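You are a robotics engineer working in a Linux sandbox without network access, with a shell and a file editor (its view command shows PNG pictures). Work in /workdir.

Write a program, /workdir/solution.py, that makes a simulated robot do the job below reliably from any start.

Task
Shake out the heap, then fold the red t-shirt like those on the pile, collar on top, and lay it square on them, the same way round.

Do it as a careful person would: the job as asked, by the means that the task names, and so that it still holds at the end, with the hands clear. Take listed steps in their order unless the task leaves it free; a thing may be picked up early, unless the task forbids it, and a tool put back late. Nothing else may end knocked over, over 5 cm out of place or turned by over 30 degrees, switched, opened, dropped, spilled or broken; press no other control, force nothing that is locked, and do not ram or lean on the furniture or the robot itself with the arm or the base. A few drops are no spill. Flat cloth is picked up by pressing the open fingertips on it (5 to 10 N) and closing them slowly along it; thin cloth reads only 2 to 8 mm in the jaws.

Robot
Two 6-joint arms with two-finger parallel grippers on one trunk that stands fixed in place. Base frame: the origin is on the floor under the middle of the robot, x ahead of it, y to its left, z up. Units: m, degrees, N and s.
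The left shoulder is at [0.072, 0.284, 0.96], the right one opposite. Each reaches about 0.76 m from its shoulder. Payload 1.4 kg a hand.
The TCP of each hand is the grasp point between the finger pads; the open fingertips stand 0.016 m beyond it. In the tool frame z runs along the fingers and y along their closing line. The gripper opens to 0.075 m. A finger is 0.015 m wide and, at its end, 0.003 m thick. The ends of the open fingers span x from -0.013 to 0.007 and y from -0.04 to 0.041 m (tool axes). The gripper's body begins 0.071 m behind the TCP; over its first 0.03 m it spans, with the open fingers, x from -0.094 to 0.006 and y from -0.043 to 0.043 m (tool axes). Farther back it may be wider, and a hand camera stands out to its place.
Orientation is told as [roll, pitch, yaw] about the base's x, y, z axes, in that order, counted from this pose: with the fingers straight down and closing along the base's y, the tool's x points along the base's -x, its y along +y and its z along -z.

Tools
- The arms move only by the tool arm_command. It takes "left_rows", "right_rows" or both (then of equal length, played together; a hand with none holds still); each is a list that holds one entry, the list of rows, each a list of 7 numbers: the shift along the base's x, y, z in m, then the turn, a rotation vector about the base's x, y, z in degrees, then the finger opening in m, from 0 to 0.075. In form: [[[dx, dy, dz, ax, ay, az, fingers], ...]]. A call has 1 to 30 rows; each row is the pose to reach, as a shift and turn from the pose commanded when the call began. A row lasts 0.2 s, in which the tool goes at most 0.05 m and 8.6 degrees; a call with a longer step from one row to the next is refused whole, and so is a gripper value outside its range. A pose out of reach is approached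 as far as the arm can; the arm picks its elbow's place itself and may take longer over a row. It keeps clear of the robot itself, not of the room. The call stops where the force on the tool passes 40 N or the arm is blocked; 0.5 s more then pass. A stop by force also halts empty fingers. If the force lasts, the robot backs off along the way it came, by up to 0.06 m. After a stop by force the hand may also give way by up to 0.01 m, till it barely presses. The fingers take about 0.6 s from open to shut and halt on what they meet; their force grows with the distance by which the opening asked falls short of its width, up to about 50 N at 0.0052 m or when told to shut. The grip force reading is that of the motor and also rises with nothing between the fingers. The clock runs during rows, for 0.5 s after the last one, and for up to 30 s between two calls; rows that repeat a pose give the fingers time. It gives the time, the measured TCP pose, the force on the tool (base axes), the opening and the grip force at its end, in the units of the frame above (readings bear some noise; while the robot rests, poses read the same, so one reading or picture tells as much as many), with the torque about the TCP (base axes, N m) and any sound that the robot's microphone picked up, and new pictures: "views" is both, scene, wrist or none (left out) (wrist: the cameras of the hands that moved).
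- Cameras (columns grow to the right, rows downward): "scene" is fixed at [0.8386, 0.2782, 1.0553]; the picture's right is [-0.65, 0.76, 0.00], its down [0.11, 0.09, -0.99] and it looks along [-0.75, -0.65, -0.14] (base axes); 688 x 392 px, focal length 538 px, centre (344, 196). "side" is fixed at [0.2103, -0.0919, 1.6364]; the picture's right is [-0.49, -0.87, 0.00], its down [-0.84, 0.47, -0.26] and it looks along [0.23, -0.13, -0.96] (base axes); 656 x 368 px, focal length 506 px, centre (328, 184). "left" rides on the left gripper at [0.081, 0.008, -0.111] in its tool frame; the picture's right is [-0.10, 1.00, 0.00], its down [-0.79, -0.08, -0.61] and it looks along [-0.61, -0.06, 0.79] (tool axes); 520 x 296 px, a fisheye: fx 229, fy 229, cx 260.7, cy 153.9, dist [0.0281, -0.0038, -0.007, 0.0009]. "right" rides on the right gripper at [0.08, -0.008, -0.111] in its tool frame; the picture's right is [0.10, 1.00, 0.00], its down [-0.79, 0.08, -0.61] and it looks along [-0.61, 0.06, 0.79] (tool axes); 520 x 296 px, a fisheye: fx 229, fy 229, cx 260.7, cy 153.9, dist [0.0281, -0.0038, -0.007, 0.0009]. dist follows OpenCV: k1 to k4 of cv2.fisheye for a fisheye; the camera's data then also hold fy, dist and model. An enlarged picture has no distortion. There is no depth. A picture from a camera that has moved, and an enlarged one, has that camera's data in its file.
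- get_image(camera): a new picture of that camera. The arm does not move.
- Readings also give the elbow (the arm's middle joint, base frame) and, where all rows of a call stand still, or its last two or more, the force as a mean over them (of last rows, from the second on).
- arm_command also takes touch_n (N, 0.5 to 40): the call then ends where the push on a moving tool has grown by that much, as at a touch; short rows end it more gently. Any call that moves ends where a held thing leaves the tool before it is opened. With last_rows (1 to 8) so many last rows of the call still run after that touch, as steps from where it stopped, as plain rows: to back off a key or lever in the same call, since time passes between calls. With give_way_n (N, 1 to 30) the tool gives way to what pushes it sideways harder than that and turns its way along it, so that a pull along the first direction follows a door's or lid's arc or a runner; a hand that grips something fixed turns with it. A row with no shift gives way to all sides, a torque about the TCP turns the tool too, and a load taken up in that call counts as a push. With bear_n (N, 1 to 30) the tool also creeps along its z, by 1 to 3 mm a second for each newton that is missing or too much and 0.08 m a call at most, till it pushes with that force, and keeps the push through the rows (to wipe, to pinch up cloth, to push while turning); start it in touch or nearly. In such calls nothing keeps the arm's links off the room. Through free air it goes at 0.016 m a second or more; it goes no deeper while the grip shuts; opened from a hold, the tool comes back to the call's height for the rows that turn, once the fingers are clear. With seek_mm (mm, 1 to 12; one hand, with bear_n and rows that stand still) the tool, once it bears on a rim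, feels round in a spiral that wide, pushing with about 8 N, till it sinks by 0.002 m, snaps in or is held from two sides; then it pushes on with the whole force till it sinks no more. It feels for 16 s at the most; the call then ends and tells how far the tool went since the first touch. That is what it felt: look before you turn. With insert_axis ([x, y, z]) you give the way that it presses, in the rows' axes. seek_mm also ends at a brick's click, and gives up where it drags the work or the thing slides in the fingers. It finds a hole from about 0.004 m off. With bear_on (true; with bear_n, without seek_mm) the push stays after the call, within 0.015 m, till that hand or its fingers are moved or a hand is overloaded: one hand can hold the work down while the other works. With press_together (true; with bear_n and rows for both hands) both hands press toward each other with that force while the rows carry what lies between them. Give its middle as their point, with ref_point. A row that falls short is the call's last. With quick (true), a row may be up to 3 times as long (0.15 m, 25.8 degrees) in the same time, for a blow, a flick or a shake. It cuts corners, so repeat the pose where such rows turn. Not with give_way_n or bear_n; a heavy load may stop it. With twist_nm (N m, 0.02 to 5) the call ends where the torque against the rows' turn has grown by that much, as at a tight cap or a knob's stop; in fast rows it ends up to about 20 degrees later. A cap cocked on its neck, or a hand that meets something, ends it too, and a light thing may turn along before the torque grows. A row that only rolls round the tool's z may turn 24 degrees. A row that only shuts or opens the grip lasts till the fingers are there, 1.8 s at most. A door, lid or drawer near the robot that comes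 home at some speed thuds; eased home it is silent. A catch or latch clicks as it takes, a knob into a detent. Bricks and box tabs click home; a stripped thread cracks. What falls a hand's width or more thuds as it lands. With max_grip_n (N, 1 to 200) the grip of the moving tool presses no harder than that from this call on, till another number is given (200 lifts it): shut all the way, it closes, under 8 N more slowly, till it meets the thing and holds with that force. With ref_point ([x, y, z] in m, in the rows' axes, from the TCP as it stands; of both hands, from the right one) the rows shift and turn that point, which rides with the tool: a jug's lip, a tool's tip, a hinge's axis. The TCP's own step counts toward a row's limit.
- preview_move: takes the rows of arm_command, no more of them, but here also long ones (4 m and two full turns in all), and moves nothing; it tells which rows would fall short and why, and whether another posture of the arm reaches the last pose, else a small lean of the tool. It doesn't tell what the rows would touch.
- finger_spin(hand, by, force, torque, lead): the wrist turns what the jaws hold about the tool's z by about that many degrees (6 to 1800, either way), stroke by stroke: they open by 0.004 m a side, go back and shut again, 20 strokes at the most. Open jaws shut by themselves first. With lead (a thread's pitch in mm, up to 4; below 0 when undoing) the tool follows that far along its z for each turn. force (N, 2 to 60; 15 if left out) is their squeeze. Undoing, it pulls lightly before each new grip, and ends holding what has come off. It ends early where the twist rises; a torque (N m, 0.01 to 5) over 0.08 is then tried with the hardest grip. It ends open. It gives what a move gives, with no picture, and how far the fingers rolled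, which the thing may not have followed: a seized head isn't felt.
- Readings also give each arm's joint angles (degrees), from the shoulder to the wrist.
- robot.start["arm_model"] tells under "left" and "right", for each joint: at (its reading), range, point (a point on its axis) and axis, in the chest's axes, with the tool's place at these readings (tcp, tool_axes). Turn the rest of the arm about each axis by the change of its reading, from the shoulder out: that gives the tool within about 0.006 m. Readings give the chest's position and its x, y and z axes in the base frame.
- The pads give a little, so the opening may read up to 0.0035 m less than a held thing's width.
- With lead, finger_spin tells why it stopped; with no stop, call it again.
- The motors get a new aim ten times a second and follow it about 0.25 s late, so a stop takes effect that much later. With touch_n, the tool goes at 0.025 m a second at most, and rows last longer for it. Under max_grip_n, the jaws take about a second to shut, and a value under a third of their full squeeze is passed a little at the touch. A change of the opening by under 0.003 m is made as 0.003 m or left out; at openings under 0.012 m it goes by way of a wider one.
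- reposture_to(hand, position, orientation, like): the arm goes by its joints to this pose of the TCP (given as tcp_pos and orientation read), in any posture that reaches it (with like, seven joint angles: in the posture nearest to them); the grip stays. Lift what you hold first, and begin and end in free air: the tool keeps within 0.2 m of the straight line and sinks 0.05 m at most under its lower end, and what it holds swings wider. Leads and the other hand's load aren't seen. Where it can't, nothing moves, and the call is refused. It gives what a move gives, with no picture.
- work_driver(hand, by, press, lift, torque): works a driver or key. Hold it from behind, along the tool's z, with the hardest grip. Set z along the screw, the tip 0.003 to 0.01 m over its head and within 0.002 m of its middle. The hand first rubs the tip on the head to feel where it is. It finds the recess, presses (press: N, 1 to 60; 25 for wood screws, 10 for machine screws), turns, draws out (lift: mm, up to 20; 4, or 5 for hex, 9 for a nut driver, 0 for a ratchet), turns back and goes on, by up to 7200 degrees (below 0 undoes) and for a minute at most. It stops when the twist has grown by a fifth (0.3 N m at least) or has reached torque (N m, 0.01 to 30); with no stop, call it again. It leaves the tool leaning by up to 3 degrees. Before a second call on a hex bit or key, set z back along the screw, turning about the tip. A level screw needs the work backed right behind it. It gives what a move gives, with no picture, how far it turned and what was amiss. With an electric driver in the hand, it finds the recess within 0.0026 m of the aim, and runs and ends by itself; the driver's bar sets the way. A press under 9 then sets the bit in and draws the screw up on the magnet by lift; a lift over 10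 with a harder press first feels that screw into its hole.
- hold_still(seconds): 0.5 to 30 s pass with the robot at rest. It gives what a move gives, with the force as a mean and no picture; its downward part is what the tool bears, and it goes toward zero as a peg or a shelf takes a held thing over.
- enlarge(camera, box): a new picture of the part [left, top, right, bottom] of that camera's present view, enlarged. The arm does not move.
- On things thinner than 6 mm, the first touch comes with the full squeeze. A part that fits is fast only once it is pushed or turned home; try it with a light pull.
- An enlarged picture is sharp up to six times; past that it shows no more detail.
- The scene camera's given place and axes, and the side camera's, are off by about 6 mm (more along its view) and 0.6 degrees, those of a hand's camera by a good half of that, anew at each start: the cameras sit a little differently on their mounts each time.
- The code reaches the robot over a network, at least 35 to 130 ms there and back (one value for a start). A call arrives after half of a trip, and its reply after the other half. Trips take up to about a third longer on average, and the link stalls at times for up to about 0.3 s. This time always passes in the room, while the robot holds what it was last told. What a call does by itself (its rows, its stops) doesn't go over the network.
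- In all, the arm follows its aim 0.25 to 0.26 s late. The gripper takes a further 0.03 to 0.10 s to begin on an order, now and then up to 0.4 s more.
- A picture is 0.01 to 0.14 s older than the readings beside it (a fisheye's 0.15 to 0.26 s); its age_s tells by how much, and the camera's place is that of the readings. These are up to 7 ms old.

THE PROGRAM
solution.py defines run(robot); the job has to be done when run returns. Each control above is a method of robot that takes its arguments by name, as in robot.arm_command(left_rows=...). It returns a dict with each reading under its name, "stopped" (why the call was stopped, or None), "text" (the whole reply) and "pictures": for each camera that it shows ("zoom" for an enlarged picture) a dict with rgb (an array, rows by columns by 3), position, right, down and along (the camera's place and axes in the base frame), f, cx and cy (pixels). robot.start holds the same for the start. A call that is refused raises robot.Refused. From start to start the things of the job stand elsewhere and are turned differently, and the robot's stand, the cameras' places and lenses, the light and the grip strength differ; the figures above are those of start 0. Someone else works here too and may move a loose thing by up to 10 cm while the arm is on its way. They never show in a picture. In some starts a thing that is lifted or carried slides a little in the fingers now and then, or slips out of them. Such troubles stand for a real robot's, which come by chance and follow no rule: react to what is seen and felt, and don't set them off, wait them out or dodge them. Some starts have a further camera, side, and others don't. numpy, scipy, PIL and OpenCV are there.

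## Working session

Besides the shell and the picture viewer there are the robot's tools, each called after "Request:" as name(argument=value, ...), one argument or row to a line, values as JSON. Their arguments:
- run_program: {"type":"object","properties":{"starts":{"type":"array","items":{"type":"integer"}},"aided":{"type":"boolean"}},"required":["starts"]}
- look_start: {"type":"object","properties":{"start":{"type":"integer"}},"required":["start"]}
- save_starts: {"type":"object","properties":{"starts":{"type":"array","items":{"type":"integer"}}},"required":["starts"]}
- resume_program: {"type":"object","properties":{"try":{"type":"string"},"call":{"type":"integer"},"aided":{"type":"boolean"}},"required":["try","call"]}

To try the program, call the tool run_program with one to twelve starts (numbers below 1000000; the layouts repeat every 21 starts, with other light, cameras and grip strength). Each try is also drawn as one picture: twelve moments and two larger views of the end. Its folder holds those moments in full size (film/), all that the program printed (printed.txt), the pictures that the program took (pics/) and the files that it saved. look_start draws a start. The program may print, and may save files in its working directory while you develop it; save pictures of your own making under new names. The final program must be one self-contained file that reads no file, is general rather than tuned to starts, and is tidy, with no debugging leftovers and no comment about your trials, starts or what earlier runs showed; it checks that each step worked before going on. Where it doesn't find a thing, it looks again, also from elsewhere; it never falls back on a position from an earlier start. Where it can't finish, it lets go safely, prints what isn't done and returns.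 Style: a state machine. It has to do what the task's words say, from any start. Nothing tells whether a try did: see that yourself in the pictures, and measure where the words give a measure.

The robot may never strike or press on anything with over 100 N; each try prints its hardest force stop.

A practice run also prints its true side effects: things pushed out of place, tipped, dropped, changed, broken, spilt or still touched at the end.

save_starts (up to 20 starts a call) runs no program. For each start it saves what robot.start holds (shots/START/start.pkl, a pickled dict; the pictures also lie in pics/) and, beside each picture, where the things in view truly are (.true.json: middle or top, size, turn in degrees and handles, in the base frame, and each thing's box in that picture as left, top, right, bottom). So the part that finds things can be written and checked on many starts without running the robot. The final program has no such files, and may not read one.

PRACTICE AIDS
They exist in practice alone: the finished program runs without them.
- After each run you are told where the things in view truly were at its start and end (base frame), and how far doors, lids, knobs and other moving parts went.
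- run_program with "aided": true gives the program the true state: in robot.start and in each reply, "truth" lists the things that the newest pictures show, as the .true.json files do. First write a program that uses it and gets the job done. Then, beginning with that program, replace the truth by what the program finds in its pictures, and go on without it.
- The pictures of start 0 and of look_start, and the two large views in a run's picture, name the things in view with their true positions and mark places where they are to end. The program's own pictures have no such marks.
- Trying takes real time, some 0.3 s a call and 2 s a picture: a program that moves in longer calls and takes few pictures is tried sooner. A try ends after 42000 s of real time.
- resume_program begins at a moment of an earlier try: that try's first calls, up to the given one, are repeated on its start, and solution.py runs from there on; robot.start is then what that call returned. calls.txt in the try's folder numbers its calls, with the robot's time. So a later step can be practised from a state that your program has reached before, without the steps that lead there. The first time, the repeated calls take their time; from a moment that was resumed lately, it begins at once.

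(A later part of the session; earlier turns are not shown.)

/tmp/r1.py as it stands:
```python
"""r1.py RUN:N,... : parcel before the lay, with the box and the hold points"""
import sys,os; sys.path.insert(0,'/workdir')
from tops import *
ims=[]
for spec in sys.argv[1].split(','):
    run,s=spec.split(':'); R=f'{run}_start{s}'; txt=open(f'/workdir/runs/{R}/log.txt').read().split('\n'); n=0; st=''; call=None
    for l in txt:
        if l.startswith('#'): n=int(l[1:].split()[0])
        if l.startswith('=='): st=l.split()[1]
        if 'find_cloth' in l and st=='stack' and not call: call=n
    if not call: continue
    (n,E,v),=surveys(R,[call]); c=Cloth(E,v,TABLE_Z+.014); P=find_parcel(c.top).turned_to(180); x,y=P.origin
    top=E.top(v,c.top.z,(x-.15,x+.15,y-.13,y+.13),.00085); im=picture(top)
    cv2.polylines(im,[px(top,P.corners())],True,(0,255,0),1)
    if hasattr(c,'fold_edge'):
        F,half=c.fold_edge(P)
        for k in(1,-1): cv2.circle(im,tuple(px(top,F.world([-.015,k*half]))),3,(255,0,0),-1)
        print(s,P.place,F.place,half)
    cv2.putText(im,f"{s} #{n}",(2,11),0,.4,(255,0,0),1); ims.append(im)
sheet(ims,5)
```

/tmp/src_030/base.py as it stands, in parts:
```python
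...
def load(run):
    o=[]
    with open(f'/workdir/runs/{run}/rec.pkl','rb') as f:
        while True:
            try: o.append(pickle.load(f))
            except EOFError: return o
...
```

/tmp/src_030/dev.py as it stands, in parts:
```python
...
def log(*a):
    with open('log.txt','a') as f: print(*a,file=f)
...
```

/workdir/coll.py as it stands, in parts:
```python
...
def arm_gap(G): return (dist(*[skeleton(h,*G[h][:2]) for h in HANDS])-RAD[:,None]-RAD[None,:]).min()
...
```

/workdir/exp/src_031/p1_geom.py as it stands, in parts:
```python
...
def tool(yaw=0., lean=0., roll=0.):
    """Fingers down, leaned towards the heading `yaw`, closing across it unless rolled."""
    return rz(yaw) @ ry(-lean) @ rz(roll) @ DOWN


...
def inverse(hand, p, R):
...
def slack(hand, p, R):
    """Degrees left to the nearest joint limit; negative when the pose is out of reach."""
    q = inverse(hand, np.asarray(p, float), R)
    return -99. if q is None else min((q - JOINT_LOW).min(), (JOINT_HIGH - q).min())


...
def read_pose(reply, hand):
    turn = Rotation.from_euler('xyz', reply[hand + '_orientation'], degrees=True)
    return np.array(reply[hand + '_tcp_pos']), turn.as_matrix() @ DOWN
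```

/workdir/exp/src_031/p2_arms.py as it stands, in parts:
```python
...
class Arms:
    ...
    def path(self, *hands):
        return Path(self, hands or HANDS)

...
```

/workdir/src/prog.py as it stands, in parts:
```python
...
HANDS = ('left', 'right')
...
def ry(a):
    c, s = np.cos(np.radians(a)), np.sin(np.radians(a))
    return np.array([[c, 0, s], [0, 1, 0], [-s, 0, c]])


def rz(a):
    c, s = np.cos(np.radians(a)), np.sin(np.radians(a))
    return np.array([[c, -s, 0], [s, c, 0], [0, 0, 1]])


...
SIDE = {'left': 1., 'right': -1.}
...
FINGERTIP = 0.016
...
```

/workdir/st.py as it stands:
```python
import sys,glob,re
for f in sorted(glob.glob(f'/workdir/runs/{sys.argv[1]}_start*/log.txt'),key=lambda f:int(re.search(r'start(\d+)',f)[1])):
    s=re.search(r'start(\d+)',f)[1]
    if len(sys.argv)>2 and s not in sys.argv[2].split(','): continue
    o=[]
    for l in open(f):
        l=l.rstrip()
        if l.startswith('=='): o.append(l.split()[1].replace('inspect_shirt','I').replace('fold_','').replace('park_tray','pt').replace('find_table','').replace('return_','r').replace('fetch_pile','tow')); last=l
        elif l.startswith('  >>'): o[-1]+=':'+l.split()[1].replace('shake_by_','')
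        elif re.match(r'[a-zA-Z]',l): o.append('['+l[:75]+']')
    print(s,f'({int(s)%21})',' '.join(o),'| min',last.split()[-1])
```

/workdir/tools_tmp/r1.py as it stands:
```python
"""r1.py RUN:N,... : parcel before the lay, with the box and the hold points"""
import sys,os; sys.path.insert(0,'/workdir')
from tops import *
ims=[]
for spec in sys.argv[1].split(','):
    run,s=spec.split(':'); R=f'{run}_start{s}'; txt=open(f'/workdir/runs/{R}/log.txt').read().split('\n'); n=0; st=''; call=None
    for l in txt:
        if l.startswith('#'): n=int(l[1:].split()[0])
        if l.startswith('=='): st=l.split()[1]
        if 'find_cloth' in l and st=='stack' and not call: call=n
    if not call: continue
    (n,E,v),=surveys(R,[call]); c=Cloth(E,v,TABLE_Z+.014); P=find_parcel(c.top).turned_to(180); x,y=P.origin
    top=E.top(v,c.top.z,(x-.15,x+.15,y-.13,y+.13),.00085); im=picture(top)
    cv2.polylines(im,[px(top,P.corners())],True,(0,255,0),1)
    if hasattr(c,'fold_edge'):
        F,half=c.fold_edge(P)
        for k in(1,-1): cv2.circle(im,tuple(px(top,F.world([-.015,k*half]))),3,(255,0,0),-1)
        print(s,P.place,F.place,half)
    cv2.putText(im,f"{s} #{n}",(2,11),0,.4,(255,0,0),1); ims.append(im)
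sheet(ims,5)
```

Request:
run_program(
  starts=[105,106,108,109,110,111,112,115,116,119,121,125],
  aided=true,
)

```text
start 105: the program ran to its end; ended at 546 s after 171 calls; force stops 10, the hardest at 40 N; side effects: none; picture: runs/031_start105/film.png
truly, at the start (base frame, m): red t-shirt middle [0.406, -0.313, 0.774], its own corners (two of the hem, then the upper outer ends) [[0.34, -0.314, 0.742], [0.387, -0.317, 0.742], [0.435, -0.407, 0.741], [0.357, -0.24, 0.741]], the middle of its top edge [0.479, -0.313, 0.747], 19% lying open; cardboard flat middle [0.591, 0.096, 0.767], turned -113.0 degrees; folded yellow t-shirt middle [0.468, -0.65, 0.771], turned -88.0 degrees; folded blue t-shirt middle [0.468, -0.657, 0.75], turned -90.0 degrees
truly, at the end (base frame, m): red t-shirt middle [0.511, -0.009, 0.748], its own corners (two of the hem, then the upper outer ends) [[0.378, -0.16, 0.754], [0.525, -0.189, 0.742], [0.568, -0.047, 0.741], [0.332, 0.153, 0.749]], the middle of its top edge [0.59, 0.147, 0.742], 69% lying open

start 106: the program ran to its end; ended at 409 s after 121 calls; force stops 0; side effects: kids pile was pushed out of place; picture: runs/031_start106/film.png
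truly, at the start (base frame, m): red t-shirt middle [0.344, -0.327, 0.774], its own corners (two of the hem, then the upper outer ends) [[0.41, -0.326, 0.742], [0.363, -0.323, 0.742], [0.315, -0.233, 0.741], [0.393, -0.4, 0.741]], the middle of its top edge [0.271, -0.327, 0.747], 19% lying open; cardboard flat middle [0.528, 0.086, 0.767], turned -66.0 degrees; folded yellow t-shirt middle [0.466, -0.735, 0.771], turned -70.0 degrees
truly, at the end (base frame, m): red t-shirt middle [0.567, 0.017, 0.751], its own corners (two of the hem, then the upper outer ends) [[0.545, 0.083, 0.753], [0.492, 0.062, 0.749], [0.555, 0.038, 0.749], [0.545, 0.075, 0.746]], the middle of its top edge [0.49, 0.115, 0.742], 33% lying open; folded yellow t-shirt middle [0.427, -0.218, 0.771], turned -91.0 degrees; folded blue t-shirt middle [0.426, -0.228, 0.75], turned -93.0 degrees; cardboard flat middle [0.797, -0.375, 0.767], turned -177.0 degrees

start 108: the program ran to its end; ended at 578 s after 164 calls; force stops 14, the hardest at 40 N; side effects: kids pile was pushed out of place; picture: runs/031_start108/film.png
truly, at the start (base frame, m): red t-shirt middle [0.344, -0.377, 0.774], its own corners (two of the hem, then the upper outer ends) [[0.41, -0.376, 0.742], [0.363, -0.373, 0.742], [0.315, -0.283, 0.741], [0.393, -0.45, 0.741]], the middle of its top edge [0.271, -0.377, 0.747], 19% lying open; cardboard flat middle [0.524, -0.006, 0.767], turned -72.0 degrees
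truly, at the end (base frame, m): red t-shirt middle [0.386, 0.117, 0.773], its own corners (two of the hem, then the upper outer ends) [[0.35, 0.17, 0.747], [0.331, 0.046, 0.742], [0.404, 0.076, 0.753], [0.4, 0.159, 0.741]], the middle of its top edge [0.445, 0.191, 0.742], 20% lying open

start 109: the program ran to its end; ended at 451 s after 130 calls; force stops 0; side effects: kids pile was pushed out of place; picture: runs/031_start109/film.png
truly, at the start (base frame, m): red t-shirt middle [0.456, -0.313, 0.774], its own corners (two of the hem, then the upper outer ends) [[0.39, -0.314, 0.742], [0.437, -0.317, 0.742], [0.485, -0.407, 0.741], [0.407, -0.241, 0.741]], the middle of its top edge [0.529, -0.313, 0.747], 19% lying open
truly, at the end (base frame, m): red t-shirt middle [0.418, -0.241, 0.797], its own corners (two of the hem, then the upper outer ends) [[0.506, -0.139, 0.795], [0.449, -0.293, 0.784], [0.436, -0.308, 0.786], [0.484, -0.213, 0.783]], the middle of its top edge [0.55, -0.275, 0.783], 33% lying open; folded yellow t-shirt middle [0.437, -0.227, 0.771], turned -89.0 degrees; folded blue t-shirt middle [0.435, -0.235, 0.75], turned -91.0 degrees

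start 110: the program ran to its end; ended at 458 s after 132 calls; force stops 0; side effects: kids pile was pushed out of place; picture: runs/031_start110/film.png
truly, at the start (base frame, m): red t-shirt middle [0.406, -0.313, 0.774], its own corners (two of the hem, then the upper outer ends) [[0.34, -0.314, 0.742], [0.387, -0.317, 0.742], [0.435, -0.407, 0.741], [0.357, -0.24, 0.741]], the middle of its top edge [0.479, -0.313, 0.747], 19% lying open; cardboard flat middle [0.61, 0.062, 0.767], turned -76.0 degrees
truly, at the end (base frame, m): red t-shirt middle [0.556, 0.027, 0.752], its own corners (two of the hem, then the upper outer ends) [[0.493, 0.116, 0.749], [0.451, 0.027, 0.757], [0.475, -0.012, 0.759], [0.532, 0.02, 0.761]], the middle of its top edge [0.458, 0.089, 0.742], 29% lying open; folded yellow t-shirt middle [0.42, -0.216, 0.771], turned -88.0 degrees; folded blue t-shirt middle [0.419, -0.225, 0.75], turned -91.0 degrees; cardboard flat middle [0.788, -0.374, 0.767], turned -179.0 degrees

start 111: the program ran to its end; ended at 406 s after 120 calls; force stops 0; side effects: none; picture: runs/031_start111/film.png
truly, at the start (base frame, m): red t-shirt middle [0.406, -0.363, 0.774], its own corners (two of the hem, then the upper outer ends) [[0.34, -0.364, 0.742], [0.387, -0.367, 0.742], [0.435, -0.457, 0.741], [0.357, -0.29, 0.741]], the middle of its top edge [0.479, -0.363, 0.747], 19% lying open; cardboard flat middle [0.51, 0.041, 0.767], turned -60.0 degrees
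truly, at the end (base frame, m): red t-shirt middle [0.496, 0.006, 0.749], its own corners (two of the hem, then the upper outer ends) [[0.688, 0.171, 0.751], [0.675, -0.144, 0.742], [0.347, -0.152, 0.751], [0.329, 0.16, 0.741]], the middle of its top edge [0.425, -0.064, 0.758], 69% lying open

start 112: the program ran to its end; ended at 446 s after 132 calls; force stops 0; side effects: none; picture: runs/031_start112/film.png
truly, at the start (base frame, m): red t-shirt middle [0.306, -0.363, 0.774], its own corners (two of the hem, then the upper outer ends) [[0.24, -0.364, 0.742], [0.287, -0.367, 0.742], [0.335, -0.457, 0.741], [0.257, -0.291, 0.741]], the middle of its top edge [0.379, -0.363, 0.747], 19% lying open; cardboard flat middle [0.421, 0.017, 0.767], turned -108.0 degrees
truly, at the end (base frame, m): red t-shirt middle [0.588, 0.038, 0.745], its own corners (two of the hem, then the upper outer ends) [[0.667, -0.223, 0.76], [0.484, -0.005, 0.755], [0.674, 0.304, 0.748], [0.398, -0.086, 0.743]], the middle of its top edge [0.487, 0.163, 0.743], 64% lying open; cardboard flat middle [0.743, -0.372, 0.767], turned -177.0 degrees

start 115: the program ran to its end; ended at 425 s after 121 calls; force stops 0; side effects: kids pile was pushed out of place; picture: runs/031_start115/film.png
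truly, at the start (base frame, m): red t-shirt middle [0.444, -0.327, 0.774], its own corners (two of the hem, then the upper outer ends) [[0.51, -0.326, 0.742], [0.463, -0.323, 0.742], [0.415, -0.233, 0.741], [0.493, -0.4, 0.741]], the middle of its top edge [0.371, -0.327, 0.747], 19% lying open
truly, at the end (base frame, m): red t-shirt middle [0.619, 0.002, 0.752], its own corners (two of the hem, then the upper outer ends) [[0.608, 0.094, 0.759], [0.525, -0.01, 0.75], [0.539, 0.017, 0.757], [0.645, 0.056, 0.756]], the middle of its top edge [0.571, 0.125, 0.742], 31% lying open; folded yellow t-shirt middle [0.433, -0.235, 0.771], turned -89.0 degrees; folded blue t-shirt middle [0.432, -0.243, 0.75], turned -91.0 degrees; cardboard flat middle [0.786, -0.381, 0.767], turned -178.0 degrees

start 116: the program ran to its end; ended at 452 s after 130 calls; force stops 0; side effects: none; picture: runs/031_start116/film.png
truly, at the start (base frame, m): red t-shirt middle [0.406, -0.313, 0.774], its own corners (two of the hem, then the upper outer ends) [[0.34, -0.314, 0.742], [0.387, -0.317, 0.742], [0.435, -0.407, 0.741], [0.357, -0.24, 0.741]], the middle of its top edge [0.479, -0.313, 0.747], 19% lying open; cardboard flat middle [0.533, 0.119, 0.767], turned -116.0 degrees
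truly, at the end (base frame, m): red t-shirt middle [0.51, 0.032, 0.753], its own corners (two of the hem, then the upper outer ends) [[0.599, 0.016, 0.758], [0.556, 0.055, 0.769], [0.552, 0.099, 0.75], [0.544, 0.046, 0.763]], the middle of its top edge [0.629, 0.055, 0.742], 29% lying open; cardboard flat middle [0.785, -0.364, 0.767], turned -176.0 degrees

start 119: the program ran to its end; ended at 550 s after 172 calls; force stops 16, the hardest at 40 N; side effects: kids pile was pushed out of place; picture: runs/031_start119/film.png
truly, at the start (base frame, m): red t-shirt middle [0.294, -0.377, 0.774], its own corners (two of the hem, then the upper outer ends) [[0.36, -0.376, 0.742], [0.313, -0.373, 0.742], [0.265, -0.283, 0.741], [0.343, -0.45, 0.741]], the middle of its top edge [0.221, -0.377, 0.747], 19% lying open; cardboard flat middle [0.484, -0.007, 0.767], turned -91.0 degrees
truly, at the end (base frame, m): red t-shirt middle [0.341, 0.1, 0.774], its own corners (two of the hem, then the upper outer ends) [[0.343, 0.184, 0.754], [0.28, 0.073, 0.742], [0.346, 0.085, 0.745], [0.319, 0.1, 0.768]], the middle of its top edge [0.338, 0.16, 0.758], 16% lying open

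start 121: the program ran to its end; ended at 457 s after 129 calls; force stops 0; side effects: kids pile was pushed out of place; picture: runs/031_start121/film.png
truly, at the start (base frame, m): red t-shirt middle [0.356, -0.313, 0.774], its own corners (two of the hem, then the upper outer ends) [[0.29, -0.314, 0.742], [0.337, -0.317, 0.742], [0.385, -0.407, 0.741], [0.307, -0.241, 0.741]], the middle of its top edge [0.429, -0.313, 0.747], 19% lying open; cardboard flat middle [0.535, 0.071, 0.767], turned -106.0 degrees
truly, at the end (base frame, m): red t-shirt middle [0.416, -0.513, 0.797], its own corners (two of the hem, then the upper outer ends) [[0.479, -0.456, 0.795], [0.453, -0.564, 0.786], [0.444, -0.521, 0.801], [0.493, -0.479, 0.782]], the middle of its top edge [0.554, -0.548, 0.781], 31% lying open; folded yellow t-shirt middle [0.439, -0.499, 0.771], turned -85.0 degrees; folded blue t-shirt middle [0.441, -0.505, 0.75], turned -88.0 degrees; cardboard flat middle [0.795, -0.369, 0.767], turned -178.0 degrees

start 125: the program ran to its end; ended at 450 s after 130 calls; force stops 0; side effects: kids pile was pushed out of place; picture: runs/031_start125/film.png
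truly, at the start (base frame, m): red t-shirt middle [0.406, -0.313, 0.774], its own corners (two of the hem, then the upper outer ends) [[0.34, -0.314, 0.742], [0.387, -0.317, 0.742], [0.435, -0.407, 0.741], [0.357, -0.241, 0.741]], the middle of its top edge [0.479, -0.313, 0.747], 19% lying open; cardboard flat middle [0.589, 0.086, 0.767], turned -87.0 degrees
truly, at the end (base frame, m): red t-shirt middle [0.44, 0.11, 0.773], its own corners (two of the hem, then the upper outer ends) [[0.36, 0.145, 0.742], [0.398, 0.045, 0.75], [0.459, 0.081, 0.744], [0.432, 0.146, 0.755]], the middle of its top edge [0.472, 0.193, 0.742], 21% lying open; folded yellow t-shirt middle [0.43, -0.222, 0.771], turned -88.0 degrees; folded blue t-shirt middle [0.429, -0.23, 0.75], turned -90.0 degrees
```

```bash
cd /workdir; python3 st.py 031
```

```text
105 (0)  pt pt I:ends I:hem I:turn_over [inspect_shirt: stopped in row 7 (left hand): the force on the tool passed i] I [inspect_shirt: stopped in row 3 (left hand): the force on the tool passed i] [freeing the hands: stopped in row 7 (left hand): the force on the tool pass] I:turn_over I:hem I left right in_half turn_round check_turn tow tow tow stack check_stack:move_to_middle [starting over: the shirt does not lie square on the pile with its collar in] rpile [return_pile: stopped in row 2 (right hand): the force on the tool passed it] rpile [return_pile: stopped in row 2 (right hand): the force on the tool passed it] rpile [return_pile: stopped in row 14 (right hand): the force on the tool passed i] rpile rpile rpile I:ends [inspect_shirt: left hand out of reach, approached as far as the arm can: ro] I:ends I:hem [inspect_shirt: stopped in row 5 (left hand): the force on the tool passed i] [freeing the hands: stopped in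 row 7 (left hand): the force on the tool pass] [freeing the hands: stopped in row 7 (left hand): the force on the tool pass] [freeing the hands: stopped in row 7 (left hand): the force on the tool pass] I:hem I | min 165
106 (1)  pt pt I:ends I:hem I left right in_half turn_round check_turn tow tow tow stack [stack: the left hand caught no cloth] stack [stack: the left hand caught no cloth] stack [stack: the left hand caught no cloth] stack [stack: the left hand caught no cloth] stack [stack: the left hand caught no cloth] stack [stack: the left hand caught no cloth] rpile | min 162
108 (3)  pt pt I:ends I:hem I left right in_half turn_round check_turn tow tow tow tow stack check_stack:move_to_middle [starting over: the shirt does not lie square on the pile with its collar in] rpile [return_pile: stopped in row 6 (right hand): the force on the tool passed it] rpile [return_pile: stopped in row 3 (right hand): the force on the tool passed it] rpile [return_pile: stopped in row 3 (right hand): the force on the tool passed it] rpile [return_pile: stopped in row 4 (right hand): the force on the tool passed it] rpile [return_pile: stopped in row 5 (right hand): the force on the tool passed it] rpile [return_pile: stopped in row 3 (right hand): the force on the tool passed it] rpile [return_pile: stopped in row 2 (right hand): the force on the tool passed it] rpile [return_pile: stopped in row 3 (right hand): the force on the tool passed it] rpile [return_pile: stopped in row 2 (right hand): the force on the tool passed it] rpile [return_pile: stopped in row 3 (right hand): the force on the tool passed it] rpile [return_pile: stopped in row 4 (right hand): the force on the tool passed it] rpile [return_pile: stopped in row 2 (right hand): the force on the tool passed it] rpile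 [return_pile: stopped in row 2 (right hand): the force on the tool passed it] rpile [return_pile: stopped in row 2 (right hand): the force on the tool passed it] rtray rtray finish [Not done: the pile is not back in its place] | min 136
109 (4)  pt pt pt I:ends I:hem I:turn_over I:hem I left right [starting over: a side is not folded straight] I:ends I:hem I left right in_half turn_round check_turn tow tow tow tow stack check_stack | min 163
110 (5)  pt pt pt I:ends I:hem I:turn_over I:hem I left right in_half turn_round check_turn tow tow tow tow stack [stack: the left hand caught no cloth] stack [stack: the left hand caught no cloth] stack [stack: the left hand caught no cloth] stack [stack: the left hand caught no cloth] stack | min 166
111 (6)  pt pt I:ends I:hem I:turn_over I:hem I:hem I:ends I left right in_half turn_round check_turn [starting over: the folded shirt did not turn as a whole] I:ends I:hem I | min 161
112 (7)  pt pt I:ends I:hem I:turn_over I:hem I left right in_half [starting over: a side is not folded straight] I:ends I:ends I:hem I:ends I:hem I:ends I:ends I | min 166
115 (10)  pt pt pt I:ends I:hem I left right in_half turn_round check_turn tow tow tow tow stack [stack: the left hand caught no cloth] stack [stack: the left hand caught no cloth] stack [stack: the left hand caught no cloth] stack [stack: the left hand caught no cloth] stack [stack: the left hand caught no cloth] stack | min 166
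116 (11)  pt pt I:ends I:hem I:turn_over I:hem I:hem I left right in_half [fold_in_half: stopped in row 4 (right hand): the held thing left the tool; ] in_half [starting over: a side is not folded straight] I:ends I:hem I left right in_half turn_round | min 165
119 (14)  pt pt I:ends I:hem I left right in_half turn_round check_turn tow tow tow stack [stack: stopped in row 10 (left hand): the force on the tool passed its limi] stack [stack: stopped in row 8 (left hand): the force on the tool passed its limit] [freeing the hands: stopped in row 7 (left hand): the force on the tool pass] stack check_stack:move_to_middle [starting over: the shirt does not lie square on the pile with its collar in] rpile [return_pile: stopped in row 2 (right hand): the force on the tool passed it] rpile [return_pile: stopped in row 4 (right hand): the force on the tool passed it] rpile [return_pile: stopped in row 3 (right hand): the force on the tool passed it] rpile [return_pile: stopped in row 3 (right hand): the force on the tool passed it] rpile [return_pile: stopped in row 3 (right hand): the force on the tool passed it] rpile [return_pile: stopped in row 3 (right hand): the force on the tool passed it] rpile [return_pile: stopped in row 3 (right hand): the force on the tool passed it] rpile [return_pile: stopped in row 3 (right hand): the force on the tool passed it] rpile [return_pile: stopped in row 4 (right hand): the force on the tool passed it] rpile [return_pile: stopped in row 5 (right hand): the force on the tool passed it] rpile [return_pile: stopped in row 2 (right hand): the force on the tool passed it] rpile [return_pile: stopped in row 4 (right hand): the force on the tool passed it] rpile [return_pile: stopped in row 5 (right hand): the force on the tool passed it] rpile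 rtray rtray finish [Not done: the pile is not back in its place] | min 148
121 (16)  pt pt I:ends I:hem I:turn_over I:hem I:hem I:ends I:hem I left right in_half turn_round check_turn tow tow tow tow stack check_stack rpile rpile | min 162
125 (20)  pt pt I:ends I:hem I:turn_over I:hem I:hem I:ends I:hem I left right in_half turn_round check_turn tow tow tow tow stack check_stack:move_to_middle [starting over: the shirt does not lie square on the pile with its collar in] rpile | min 162
```

```bash
cd /workdir; for s in 106 110 115 105 108 121 109 125; do echo "--- $s"; awk '/== stack/{c++} /== check_stack/{c=9} c==1' runs/031_start$s/log.txt | grep -E "^#|offset|lay_on" | sed -E 's/ [0-9]+s \|/|/' | cut -c1-150 | head -12; done; python3 /tmp/r1.py 031:106,031:110,031:115,031:105,031:108,031:119,031:121,031:109,031:125
```

```text
--- 106
#68 t239.1| r [ 0.327 -0.013  1.351] F[ 0 -2 -2] w0.0 g44 
  > lay_on_pile . . Box([  0.488   0.044 164.559] [0.215 0.197]) Box([ 0.422 -0.215  0.561] [0.205 0.164])
#69 t243.9| l [0.603 0.107 0.818] F[-3  1  1] w35.0 g0 | r [ 0.561 -0.052  0.806] F[ 5  1 -1] w35.0 g0 
    offset left [0.601 0.098 0.748] [ 0.004 -0.001]
    offset right [ 0.561 -0.04   0.748] [ 0.004 -0.001]
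#70 t246.5| l [0.611 0.104 0.767] F[-5  2  4] w35.0 g0 | r [ 0.572 -0.047  0.764] F[ 2 -1  3] w35.0 g0 
#71 t250.5| l [0.601 0.106 0.771] F[ 4 -1 -1] w0.0 g44 | r [ 0.56  -0.049  0.776] F[ 9  1 -2] w5.2 g57 
#72 t253.1| l [0.603 0.1   0.767] F[2 0 5] w35.0 g0 | r [ 0.56  -0.049  0.775] F[ 3  0 -1] w5.2 g57 
#73 t256.4| l [0.597 0.103 0.77 ] F[ 5  0 -2] w0.0 g43 | r [ 0.56  -0.049  0.775] F[4 2 0] w5.2 g58 
#74 t259.1| l [0.599 0.097 0.768] F[-2  1  5] w35.0 g0 | r [ 0.56  -0.049  0.775] F[ 4  1 -1] w5.2 g57 
#75 t262.2| l [0.588 0.099 0.77 ] F[-4  0 -2] w0.0 g44 | r [ 0.56  -0.049  0.775] F[ 3  0 -1] w5.2 g57 
#76 t264.2| l [0.583 0.13  0.874] F[ 6 -1  0] w30.0 g0 | r [ 0.551 -0.084  0.871] F[-6 -1 -2] w30.2 g0 
--- 110
#97 t346.3| r [ 0.34  -0.024  1.348] F[0 1 0] w0.0 g42 
  > lay_on_pile . . Box([  0.509   0.036 166.456] [0.207 0.189]) Box([ 0.418 -0.22   2.417] [0.207 0.164])
#98 t350.9| l [0.616 0.101 0.817] F[2 1 1] w35.0 g0 | r [ 0.574 -0.061  0.818] F[-4 -1  1] w35.0 g0 
    offset left [0.614 0.087 0.748] [-0.002  0.   ]
    offset right [ 0.58  -0.05   0.748] [-0.  0.]
#99 t353.4| l [0.62  0.099 0.767] F[-1  1  5] w35.0 g0 | r [ 0.584 -0.057  0.762] F[3 1 3] w35.0 g0 
#100 t361.2| l [0.608 0.102 0.767] F[-1  1 -2] w0.0 g43 | r [ 0.576 -0.059  0.772] F[ 6  1 -2] w5.3 g55 
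#101 t363.8| l [0.615 0.098 0.768] F[-2  0  4] w35.0 g0 | r [ 0.577 -0.059  0.775] F[ 5  1 -1] w5.3 g55 
#102 t367.0| l [0.604 0.099 0.768] F[ 1  0 -1] w0.0 g42 | r [ 0.577 -0.059  0.775] F[ 5  2 -1] w5.3 g55 
#103 t369.5| l [0.608 0.094 0.768] F[-3  2  4] w35.0 g0 | r [ 0.577 -0.059  0.776] F[ 5  2 -2] w5.3 g55 
#104 t372.7| l [0.599 0.096 0.77 ] F[ 7 -1 -2] w0.0 g42 | r [ 0.577 -0.059  0.776] F[ 5  1 -2] w5.3 g55 
#105 t374.7| l [0.595 0.126 0.873] F[11 -1  1] w30.1 g0 | r [ 0.564 -0.09   0.879] F[6 2 0] w30.2 g0 
--- 115
#77 t279.7| r [ 0.352 -0.038  1.345] F[ 0 -2 -3] w0.0 g41 
  > lay_on_pile . . Box([  0.535   0.018 156.859] [0.223 0.172]) Box([ 0.429 -0.234  2.18 ] [0.195 0.165])
#78 t284.4| l [0.642 0.065 0.816] F[-6  1  0] w35.0 g0 | r [ 0.601 -0.098  0.813] F[-5 -1  1] w35.0 g0 
    offset left [0.65  0.052 0.748] [ 0.01  -0.002]
    offset right [ 0.604 -0.08   0.748] [ 0.001 -0.   ]
#79 t286.9| l [0.654 0.061 0.766] F[-6  2  5] w35.0 g0 | r [ 0.606 -0.097  0.76 ] F[ 0 -2  4] w35.0 g0 
#80 t290.0| l [0.643 0.064 0.765] F[ 8 -2 -2] w0.0 g41 | r [ 0.598 -0.097  0.765] F[-2 -1 -2] w5.3 g11 
#81 t292.6| l [0.655 0.056 0.767] F[-4  2  5] w35.0 g0 | r [ 0.598 -0.097  0.765] F[ 1  0 -2] w5.3 g11 
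#82 t300.2| l [0.642 0.06  0.767] F[ 8 -2 -2] w0.0 g41 | r [ 0.598 -0.097  0.766] F[ 1  1 -2] w5.3 g11 
#83 t302.8| l [0.652 0.051 0.769] F[1 1 4] w35.0 g0 | r [ 0.598 -0.097  0.767] F[ 1  0 -1] w5.3 g11 
#84 t306.0| l [0.639 0.056 0.765] F[-6  2  0] w0.0 g41 | r [ 0.599 -0.097  0.767] F[ 1 -1 -2] w5.3 g12 
#85 t307.9| l [0.633 0.088 0.86 ] F[ 4 -1 -1] w30.0 g0 | r [ 0.588 -0.131  0.865] F[ 6  0 -1] w30.2 g0 
--- 105
#100 t332.0| r [ 0.332 -0.022  1.35 ] F[-1 -1 -3] w0.0 g39  stops so far: 3, the hardest at 40 N
  > lay_on_pile . . Box([  0.488   0.029 168.35 ] [0.219 0.186]) Box([ 0.417 -0.224  1.222] [0.201 0.17 ])
#101 t336.4| l [0.571 0.091 0.823] F[-7  2 -1] w35.0 g0 | r [ 0.58  -0.06   0.819] F[-5 -2  0] w35.0 g0  stops so far: 3, the hardest at 40 N
    offset left [0.588 0.088 0.748] [0.007 0.   ]
    offset right [ 0.577 -0.052  0.748] [0.008 0.   ]
#102 t338.9| l [0.583 0.09  0.771] F[2 0 1] w35.0 g0 | r [ 0.591 -0.058  0.763] F[-8 -2  4] w35.1 g0  stops so far: 3, the hardest at 40 N
#103 t342.6| l [0.574 0.092 0.788] F[ 8 -1 -2] w3.2 g50 | r [ 0.583 -0.06   0.774] F[ 0  0 -2] w6.2 g25  stops so far: 3, the hardest at 40 N
#104 t349.3| l [ 0.38  -0.149  0.931] F[ 4 -6  0] w3.0 g50 | r [ 0.4   -0.305  0.923] F[ 5 -1  1] w6.0 g24  stops so far: 3, the hardest at 40 N
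#105 t353.6| l [ 0.276 -0.028  0.957] F[ 1 -3  0] w34.9 g0 | r [ 0.29  -0.308  0.902] F[ 0 -1 -2] w35.0 g0  stops so far: 3, the hardest at 40 N
--- 108
#70 t257.3| r [ 0.344 -0.029  1.341] F[ 0 -1 -1] w0.0 g40 
  > lay_on_pile . . Box([  0.494   0.019 179.406] [0.228 0.179]) Box([ 0.42  -0.231  2.509] [0.207 0.162])
#71 t262.0| l [0.593 0.106 0.812] F[-4  2  0] w35.0 g0 | r [ 0.571 -0.067  0.812] F[-6 -1  1] w35.0 g0 
    offset left [0.599 0.088 0.748] [ 0. -0.]
    offset right [ 0.577 -0.05   0.748] [ 0.002 -0.   ]
#72 t264.7| l [0.6   0.104 0.759] F[-1  1  4] w35.0 g0 | r [ 0.577 -0.063  0.758] F[-1  0  3] w35.0 g1 
#73 t268.5| l [0.59  0.106 0.766] F[ 0  0 -2] w1.9 g51 | r [ 0.57  -0.066  0.766] F[ 7  3 -4] w5.5 g33 
#74 t271.2| l [0.595 0.099 0.76 ] F[-4  1  3] w34.8 g0 | r [ 0.569 -0.065  0.767] F[ 1  1 -2] w5.5 g34 
#75 t274.6| l [0.586 0.1   0.766] F[ 3 -1 -3] w1.9 g51 | r [ 0.569 -0.065  0.767] F[ 2  0 -1] w5.5 g34 
#76 t277.3| l [0.591 0.093 0.763] F[-3  2  4] w34.8 g0 | r [ 0.57  -0.065  0.767] F[ 1  0 -1] w5.5 g33 
#77 t280.5| l [0.582 0.096 0.767] F[ 6  0 -2] w6.0 g5 | r [ 0.57  -0.065  0.768] F[ 3  0 -2] w5.5 g34 
#78 t287.3| l [ 0.372 -0.142  0.896] F[ 2 -6  0] w3.6 g50 | r [ 0.374 -0.317  0.904] F[1 0 0] w5.5 g32 
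--- 121
#118 t411.5| r [ 0.342 -0.03   1.351] F[1 1 2] w0.0 g40 
  > lay_on_pile . . Box([  0.489   0.014 174.309] [0.213 0.168]) Box([ 0.421 -0.232 -0.459] [0.205 0.16 ])
#119 t415.9| l [0.587 0.087 0.816] F[-2  0  0] w35.0 g0 | r [ 0.574 -0.07   0.816] F[-7 -2  0] w35.0 g0 
    offset left [0.591 0.076 0.748] [ 0.009 -0.001]
    offset right [ 0.572 -0.063  0.748] [ 0.001 -0.   ]
#120 t418.6| l [0.597 0.085 0.765] F[-6  2  4] w35.0 g1 | r [ 0.578 -0.068  0.761] F[-3 -2  4] w35.0 g1 
#121 t431.0| l [0.589 0.085 0.771] F[ 9 -2 -1] w3.5 g51 | r [ 0.569 -0.069  0.768] F[-3  0 -2] w5.9 g51 
#122 t437.7| l [ 0.37  -0.146  0.875] F[ 1  0 -1] w3.5 g51 | r [ 0.357 -0.314  0.883] F[ 4 -2  0] w5.9 g51 
#123 t441.8| l [ 0.295 -0.031  0.94 ] F[ 1 -4 -1] w35.3 g0 | r [ 0.286 -0.311  0.9  ] F[ 1 -2 -2] w34.7 g0 
--- 109
#123 t419.8| r [ 0.345 -0.03   1.346] F[1 0 0] w0.0 g44 
  > lay_on_pile . . Box([   0.505    0.013 -177.756] [0.211 0.181]) Box([ 0.424 -0.227  1.518] [0.202 0.161])
#124 t424.2| l [0.594 0.094 0.817] F[-8  2  1] w34.9 g0 | r [ 0.59  -0.06   0.821] F[3 0 0] w34.9 g0 
    offset left [0.595 0.089 0.748] [ 0.01  -0.001]
    offset right [ 0.589 -0.054  0.748] [ 0.003 -0.   ]
#125 t426.7| l [0.608 0.091 0.768] F[-6  1  5] w34.9 g0 | r [ 0.599 -0.057  0.769] F[0 0 2] w34.9 g0 
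#126 t434.7| l [0.601 0.092 0.779] F[-1  1  0] w2.9 g57 | r [ 0.589 -0.06   0.775] F[ 0  0 -1] w7.4 g22 
#127 t437.3| l [0.603 0.086 0.768] F[1 1 5] w34.9 g0 | r [ 0.589 -0.06   0.775] F[ 0  1 -2] w7.4 g21 
#128 t440.5| l [0.594 0.089 0.775] F[-4  2  0] w4.5 g18 | r [ 0.589 -0.06   0.776] F[ 0  0 -1] w7.4 g21 
#129 t447.1| l [ 0.355 -0.147  0.868] F[1 0 0] w4.3 g17 | r [ 0.358 -0.313  0.871] F[ 4 -2  0] w7.0 g19 
#130 t450.9| l [ 0.298 -0.03   0.941] F[ 1 -4  0] w35.3 g0 | r [ 0.298 -0.314  0.902] F[ 2  0 -2] w34.9 g0 
--- 125
#118 t403.1| r [ 0.34  -0.031  1.353] F[0 0 2] w0.0 g40 
  > lay_on_pile . . Box([   0.491    0.012 -179.106] [0.219 0.166]) Box([ 0.424 -0.226  2.922] [0.21  0.174])
#119 t407.5| l [0.579 0.095 0.816] F[-3  0  0] w35.0 g0 | r [ 0.588 -0.065  0.819] F[ 4  1 -1] w35.0 g0 
    offset left [0.584 0.082 0.748] [0.002 0.   ]
    offset right [ 0.584 -0.058  0.748] [0.002 0.   ]
#120 t410.0| l [0.584 0.094 0.761] F[-6  2  4] w35.0 g0 | r [ 0.591 -0.063  0.761] F[3 0 4] w35.0 g0 
#121 t418.1| l [0.578 0.095 0.768] F[ 6 -2 -2] w4.5 g15 | r [ 0.583 -0.066  0.771] F[-5 -1  0] w4.7 g52 
#122 t424.7| l [ 0.361 -0.141  0.879] F[ 1 -3  0] w4.1 g14 | r [ 0.362 -0.311  0.886] F[ 3 -1  0] w4.7 g51 
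#123 t428.7| l [ 0.283 -0.03   0.936] F[ 0 -4  0] w35.0 g0 | r [ 0.289 -0.313  0.902] F[ 0  0 -1] w34.7 g0 
106 [  0.488   0.044 164.559] [  0.596   0.025 343.924] 0.07194815058639205
110 [  0.509   0.036 166.456] [  0.612   0.015 345.933] 0.07093916897409404
115 [  0.535   0.018 156.859] [  0.641  -0.019 340.617] 0.07
105 [  0.488   0.029 168.35 ] [  0.597   0.017 355.565] 0.07
108 [  0.494   0.019 179.406] [  0.603   0.017 351.241] 0.07
119 [   0.485    0.01  -175.294] [ 0.593  0.014 -6.366] 0.07
121 [  0.489   0.014 174.309] [  0.597   0.004 352.185] 0.07
109 [   0.505    0.013 -177.756] [ 0.607  0.017 -2.586] 0.07151751512767814
125 [   0.491    0.012 -179.106] [ 0.599  0.012 -0.027] 0.07
```

View /workdir/view/a.jpg

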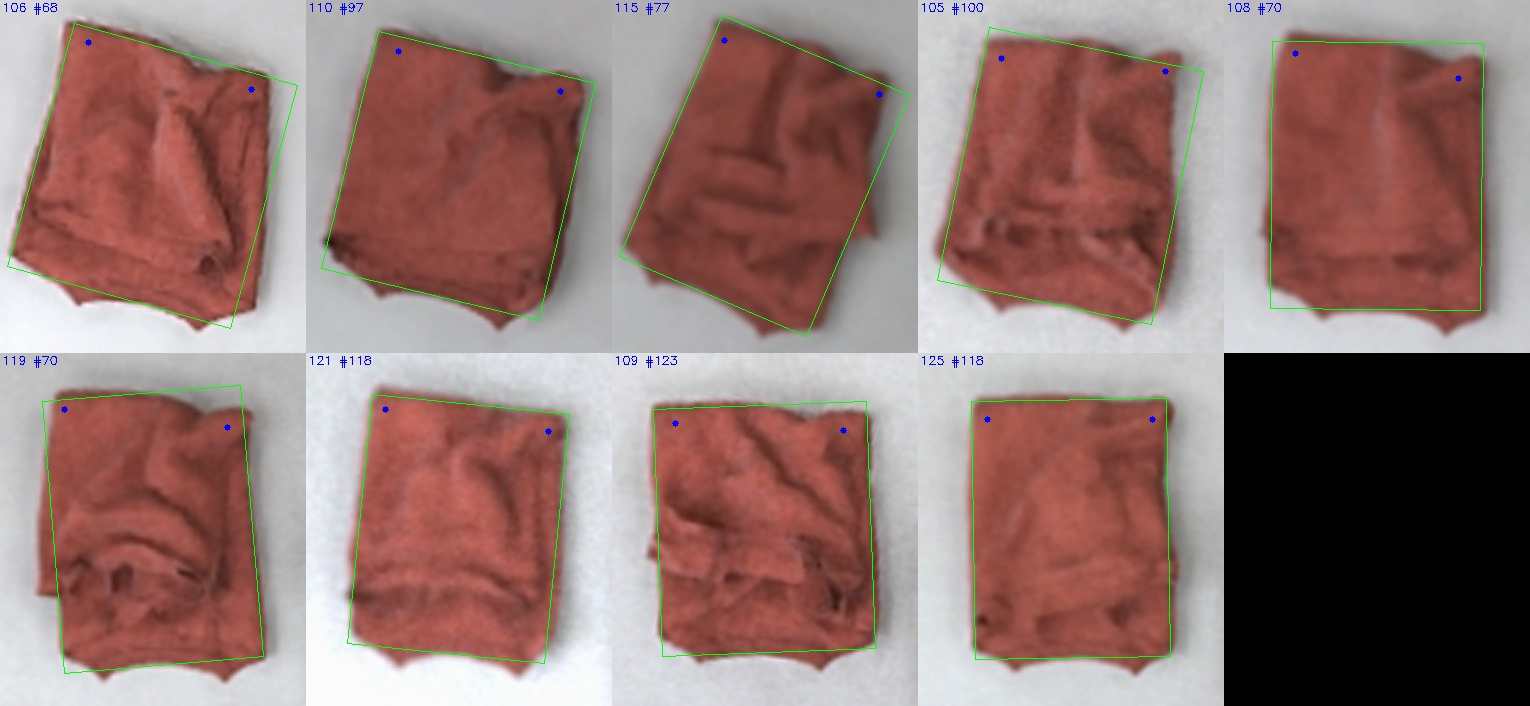

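```bash
cd /workdir; cat > /tmp/r4.py <<'E'
import sys; sys.path.insert(0,'/workdir')
from tops import *
for spec in sys.argv[1].split(','):
    run,s=spec.split(':'); R=f'{run}_start{s}'; txt=open(f'/workdir/runs/{R}/log.txt').read().split('\n'); n=0; call=None
    for l in txt:
        if l.startswith('#'): n=int(l[1:].split()[0])
        if '> lay_on_pile' in l and not call: call=n
    L=load(R); r=L[call+2][3]; o=s
    for h in HANDS:
        p,Rm=read_pose(r,h); y=Rm[:,1]*np.sign(Rm[0,1]); o+=f" | {h[0]} tip {p+FINGERTIP*Rm[:,2]} z{Rm[:,2].round(2)} far finger up {np.degrees(np.arcsin(y[2])):.0f} w {L[call+3][3][h+'_gripper_width']*1000:.1f}"
    print(o)
E
python3 /tmp/r4.py 031:106,031:110,031:115,030:94,030:104,031:105,031:108,031:121,031:109,031:125,030:86,030:93,030:99,030:101,030:103,029:66,029:67,029:71,029:73,029:76,029:79
```

```text
106 | l tip [0.611 0.094 0.754] z[ 0.02 -0.61 -0.79] far finger up 13 w 0.0 | r tip [ 0.572 -0.036  0.752] z[ 0.02  0.68 -0.73] far finger up -13 w 5.2
110 | l tip [0.622 0.089 0.755] z[ 0.09 -0.62 -0.78] far finger up 17 w 0.0 | r tip [ 0.585 -0.048  0.749] z[ 0.07  0.59 -0.81] far finger up -5 w 5.3
115 | l tip [0.657 0.05  0.755] z[ 0.19 -0.68 -0.71] far finger up 30 w 0.0 | r tip [ 0.608 -0.086  0.749] z[ 0.11  0.71 -0.69] far finger up -11 w 5.3
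94 | l tip [0.632 0.083 0.751] z[ 0.16 -0.59 -0.79] far finger up 14 w 0.0 | r tip [ 0.625 -0.077  0.75 ] z[ 0.18  0.58 -0.8 ] far finger up 11 w 4.0
104 | l tip [0.609 0.088 0.75 ] z[ 0.05 -0.61 -0.79] far finger up 14 w 0.0 | r tip [ 0.573 -0.065  0.75 ] z[ 0.03  0.59 -0.8 ] far finger up -8 w 6.5
105 | l tip [0.583 0.081 0.758] z[ 0.01 -0.57 -0.82] far finger up 4 w 3.2 | r tip [ 0.592 -0.049  0.75 ] z[ 0.06  0.58 -0.81] far finger up 1 w 6.2
108 | l tip [0.601 0.094 0.747] z[ 0.06 -0.59 -0.8 ] far finger up 11 w 1.9 | r tip [ 0.578 -0.054  0.745] z[ 0.06  0.58 -0.81] far finger up -2 w 5.5
121 | l tip [0.597 0.075 0.752] z[ 0.03 -0.59 -0.81] far finger up 8 w 3.5 | r tip [ 0.579 -0.058  0.748] z[ 0.05  0.58 -0.81] far finger up -2 w 5.9
109 | l tip [0.609 0.081 0.756] z[ 0.08 -0.59 -0.8 ] far finger up 8 w 2.9 | r tip [ 0.601 -0.048  0.756] z[ 0.09  0.58 -0.81] far finger up 4 w 7.4
125 | l tip [0.585 0.085 0.748] z[ 0.06 -0.58 -0.81] far finger up 4 w 4.5 | r tip [ 0.592 -0.054  0.748] z[ 0.06  0.58 -0.81] far finger up 4 w 4.7
86 | l tip [0.591 0.064 0.757] z[ 0.04 -0.6  -0.8 ] far finger up 10 w 5.1 | r tip [ 0.568 -0.069  0.753] z[-0.01  0.59 -0.81] far finger up -8 w 7.0
93 | l tip [0.612 0.119 0.753] z[ 0.07 -0.6  -0.8 ] far finger up 11 w 1.8 | r tip [ 0.584 -0.042  0.747] z[ 0.08  0.58 -0.81] far finger up 0 w 4.2
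99 | l tip [0.598 0.07  0.75 ] z[ 0.05 -0.59 -0.8 ] far finger up 4 w 3.2 | r tip [ 0.593 -0.059  0.752] z[ 0.07  0.59 -0.81] far finger up 4 w 5.0
101 | l tip [0.601 0.091 0.757] z[ 0.03 -0.59 -0.81] far finger up 8 w 6.8 | r tip [ 0.582 -0.047  0.746] z[ 0.04  0.58 -0.81] far finger up -2 w 7.6
103 | l tip [0.601 0.07  0.753] z[ 0.07 -0.59 -0.8 ] far finger up 8 w 2.5 | r tip [ 0.584 -0.072  0.746] z[ 0.05  0.58 -0.82] far finger up 1 w 6.2
66 | l tip [0.562 0.102 0.754] z[-0.08 -0.57 -0.82] far finger up -7 w 4.9 | r tip [ 0.566 -0.045  0.756] z[-0.04  0.57 -0.82] far finger up -1 w 5.4
67 | l tip [0.591 0.065 0.76 ] z[ 0.06 -0.57 -0.82] far finger up 2 w 7.0 | r tip [ 0.591 -0.086  0.754] z[ 0.04  0.58 -0.82] far finger up 4 w 5.0
71 | l tip [0.579 0.094 0.757] z[-0.03 -0.58 -0.81] far finger up 5 w 2.5 | r tip [ 0.556 -0.048  0.755] z[-0.04  0.58 -0.81] far finger up -10 w 4.4
73 | l tip [0.611 0.109 0.756] z[ 0.06 -0.59 -0.81] far finger up 8 w 2.0 | r tip [ 0.6   -0.031  0.758] z[ 0.12  0.57 -0.82] far finger up 5 w 8.1
76 | l tip [0.556 0.063 0.758] z[-0.06 -0.58 -0.81] far finger up -7 w 2.6 | r tip [ 0.569 -0.083  0.759] z[-0.05  0.57 -0.82] far finger up -1 w 4.9
79 | l tip [0.563 0.07  0.756] z[-0.05 -0.58 -0.81] far finger up -7 w 6.2 | r tip [ 0.576 -0.074  0.753] z[-0.03  0.58 -0.82] far finger up 2 w 4.1
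```

```bash
cd /workdir; cat > /tmp/r5.py <<'E'
import sys; sys.path.insert(0,'/workdir')
from fake import *
def pose(hand,point,axis,t,inward):
    R=rz(axis)@ry(-t)@tool(-90*SIDE[hand],inward); return np.asarray(point)-FINGERTIP*R[:,2],R
for y in(.05,.09):
  for t in(-10,-5,0):
    print('y',y,'tilt',t,end=': ')
    for axis in(-15,0,15,30,45):
        o=[]
        for inward in(25,35,43):
            xs=[x for x in np.arange(.5,.75,.004) if slack('left',*pose('left',(x,y,.748),axis,t,inward))>3]
            o.append('%.3f'%max(xs,default=0))
        print(axis,'/'.join(o),end='  ')
    print()
for axis in(0,15,30,45):
  for x in(.58,.62):
    for half in(.07,.062):
      P={h:pose(h,(x,.01+SIDE[h]*half,.748),axis*SIDE[h],-5,38) for h in HANDS}
      print(axis,x,half,'gap %.3f'%arm_gap(P) if all(inverse(h,*P[h]) is not None for h in HANDS) else '-',end=' | ')
  print()
E
python3 /tmp/r5.py; python3 /tmp/q1.py 031 106,108,115,119,110,121 fold_left,fold_right,fold_in_half,turn_round,check_turn
```

```text
y 0.05 tilt -10: -15 0.000/0.500/0.504  0 0.516/0.532/0.544  15 0.536/0.568/0.588  30 0.560/0.596/0.624  45 0.580/0.624/0.656  
y 0.05 tilt -5: -15 0.516/0.520/0.524  0 0.536/0.552/0.564  15 0.556/0.584/0.604  30 0.576/0.612/0.640  45 0.588/0.632/0.664  
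y 0.05 tilt 0: -15 0.540/0.544/0.544  0 0.560/0.576/0.584  15 0.576/0.604/0.624  30 0.588/0.624/0.652  45 0.596/0.640/0.672  
y 0.09 tilt -10: -15 0.504/0.508/0.508  0 0.528/0.540/0.552  15 0.548/0.576/0.592  30 0.572/0.608/0.632  45 0.592/0.632/0.664  
y 0.09 tilt -5: -15 0.528/0.532/0.528  0 0.548/0.564/0.572  15 0.568/0.592/0.612  30 0.588/0.620/0.648  45 0.604/0.644/0.672  
y 0.09 tilt 0: -15 0.552/0.552/0.548  0 0.572/0.584/0.592  15 0.588/0.612/0.628  30 0.604/0.636/0.660  45 0.612/0.652/0.684  
0 0.58 0.07 - | 0 0.58 0.062 - | 0 0.62 0.07 - | 0 0.62 0.062 - | 
15 0.58 0.07 gap 0.119 | 15 0.58 0.062 gap 0.103 | 15 0.62 0.07 - | 15 0.62 0.062 - | 
30 0.58 0.07 gap 0.119 | 30 0.58 0.062 gap 0.103 | 30 0.62 0.07 gap 0.119 | 30 0.62 0.062 gap 0.103 | 
45 0.58 0.07 gap 0.118 | 45 0.58 0.062 gap 0.102 | 45 0.62 0.07 gap 0.118 | 45 0.62 0.062 gap 0.102 | 
```

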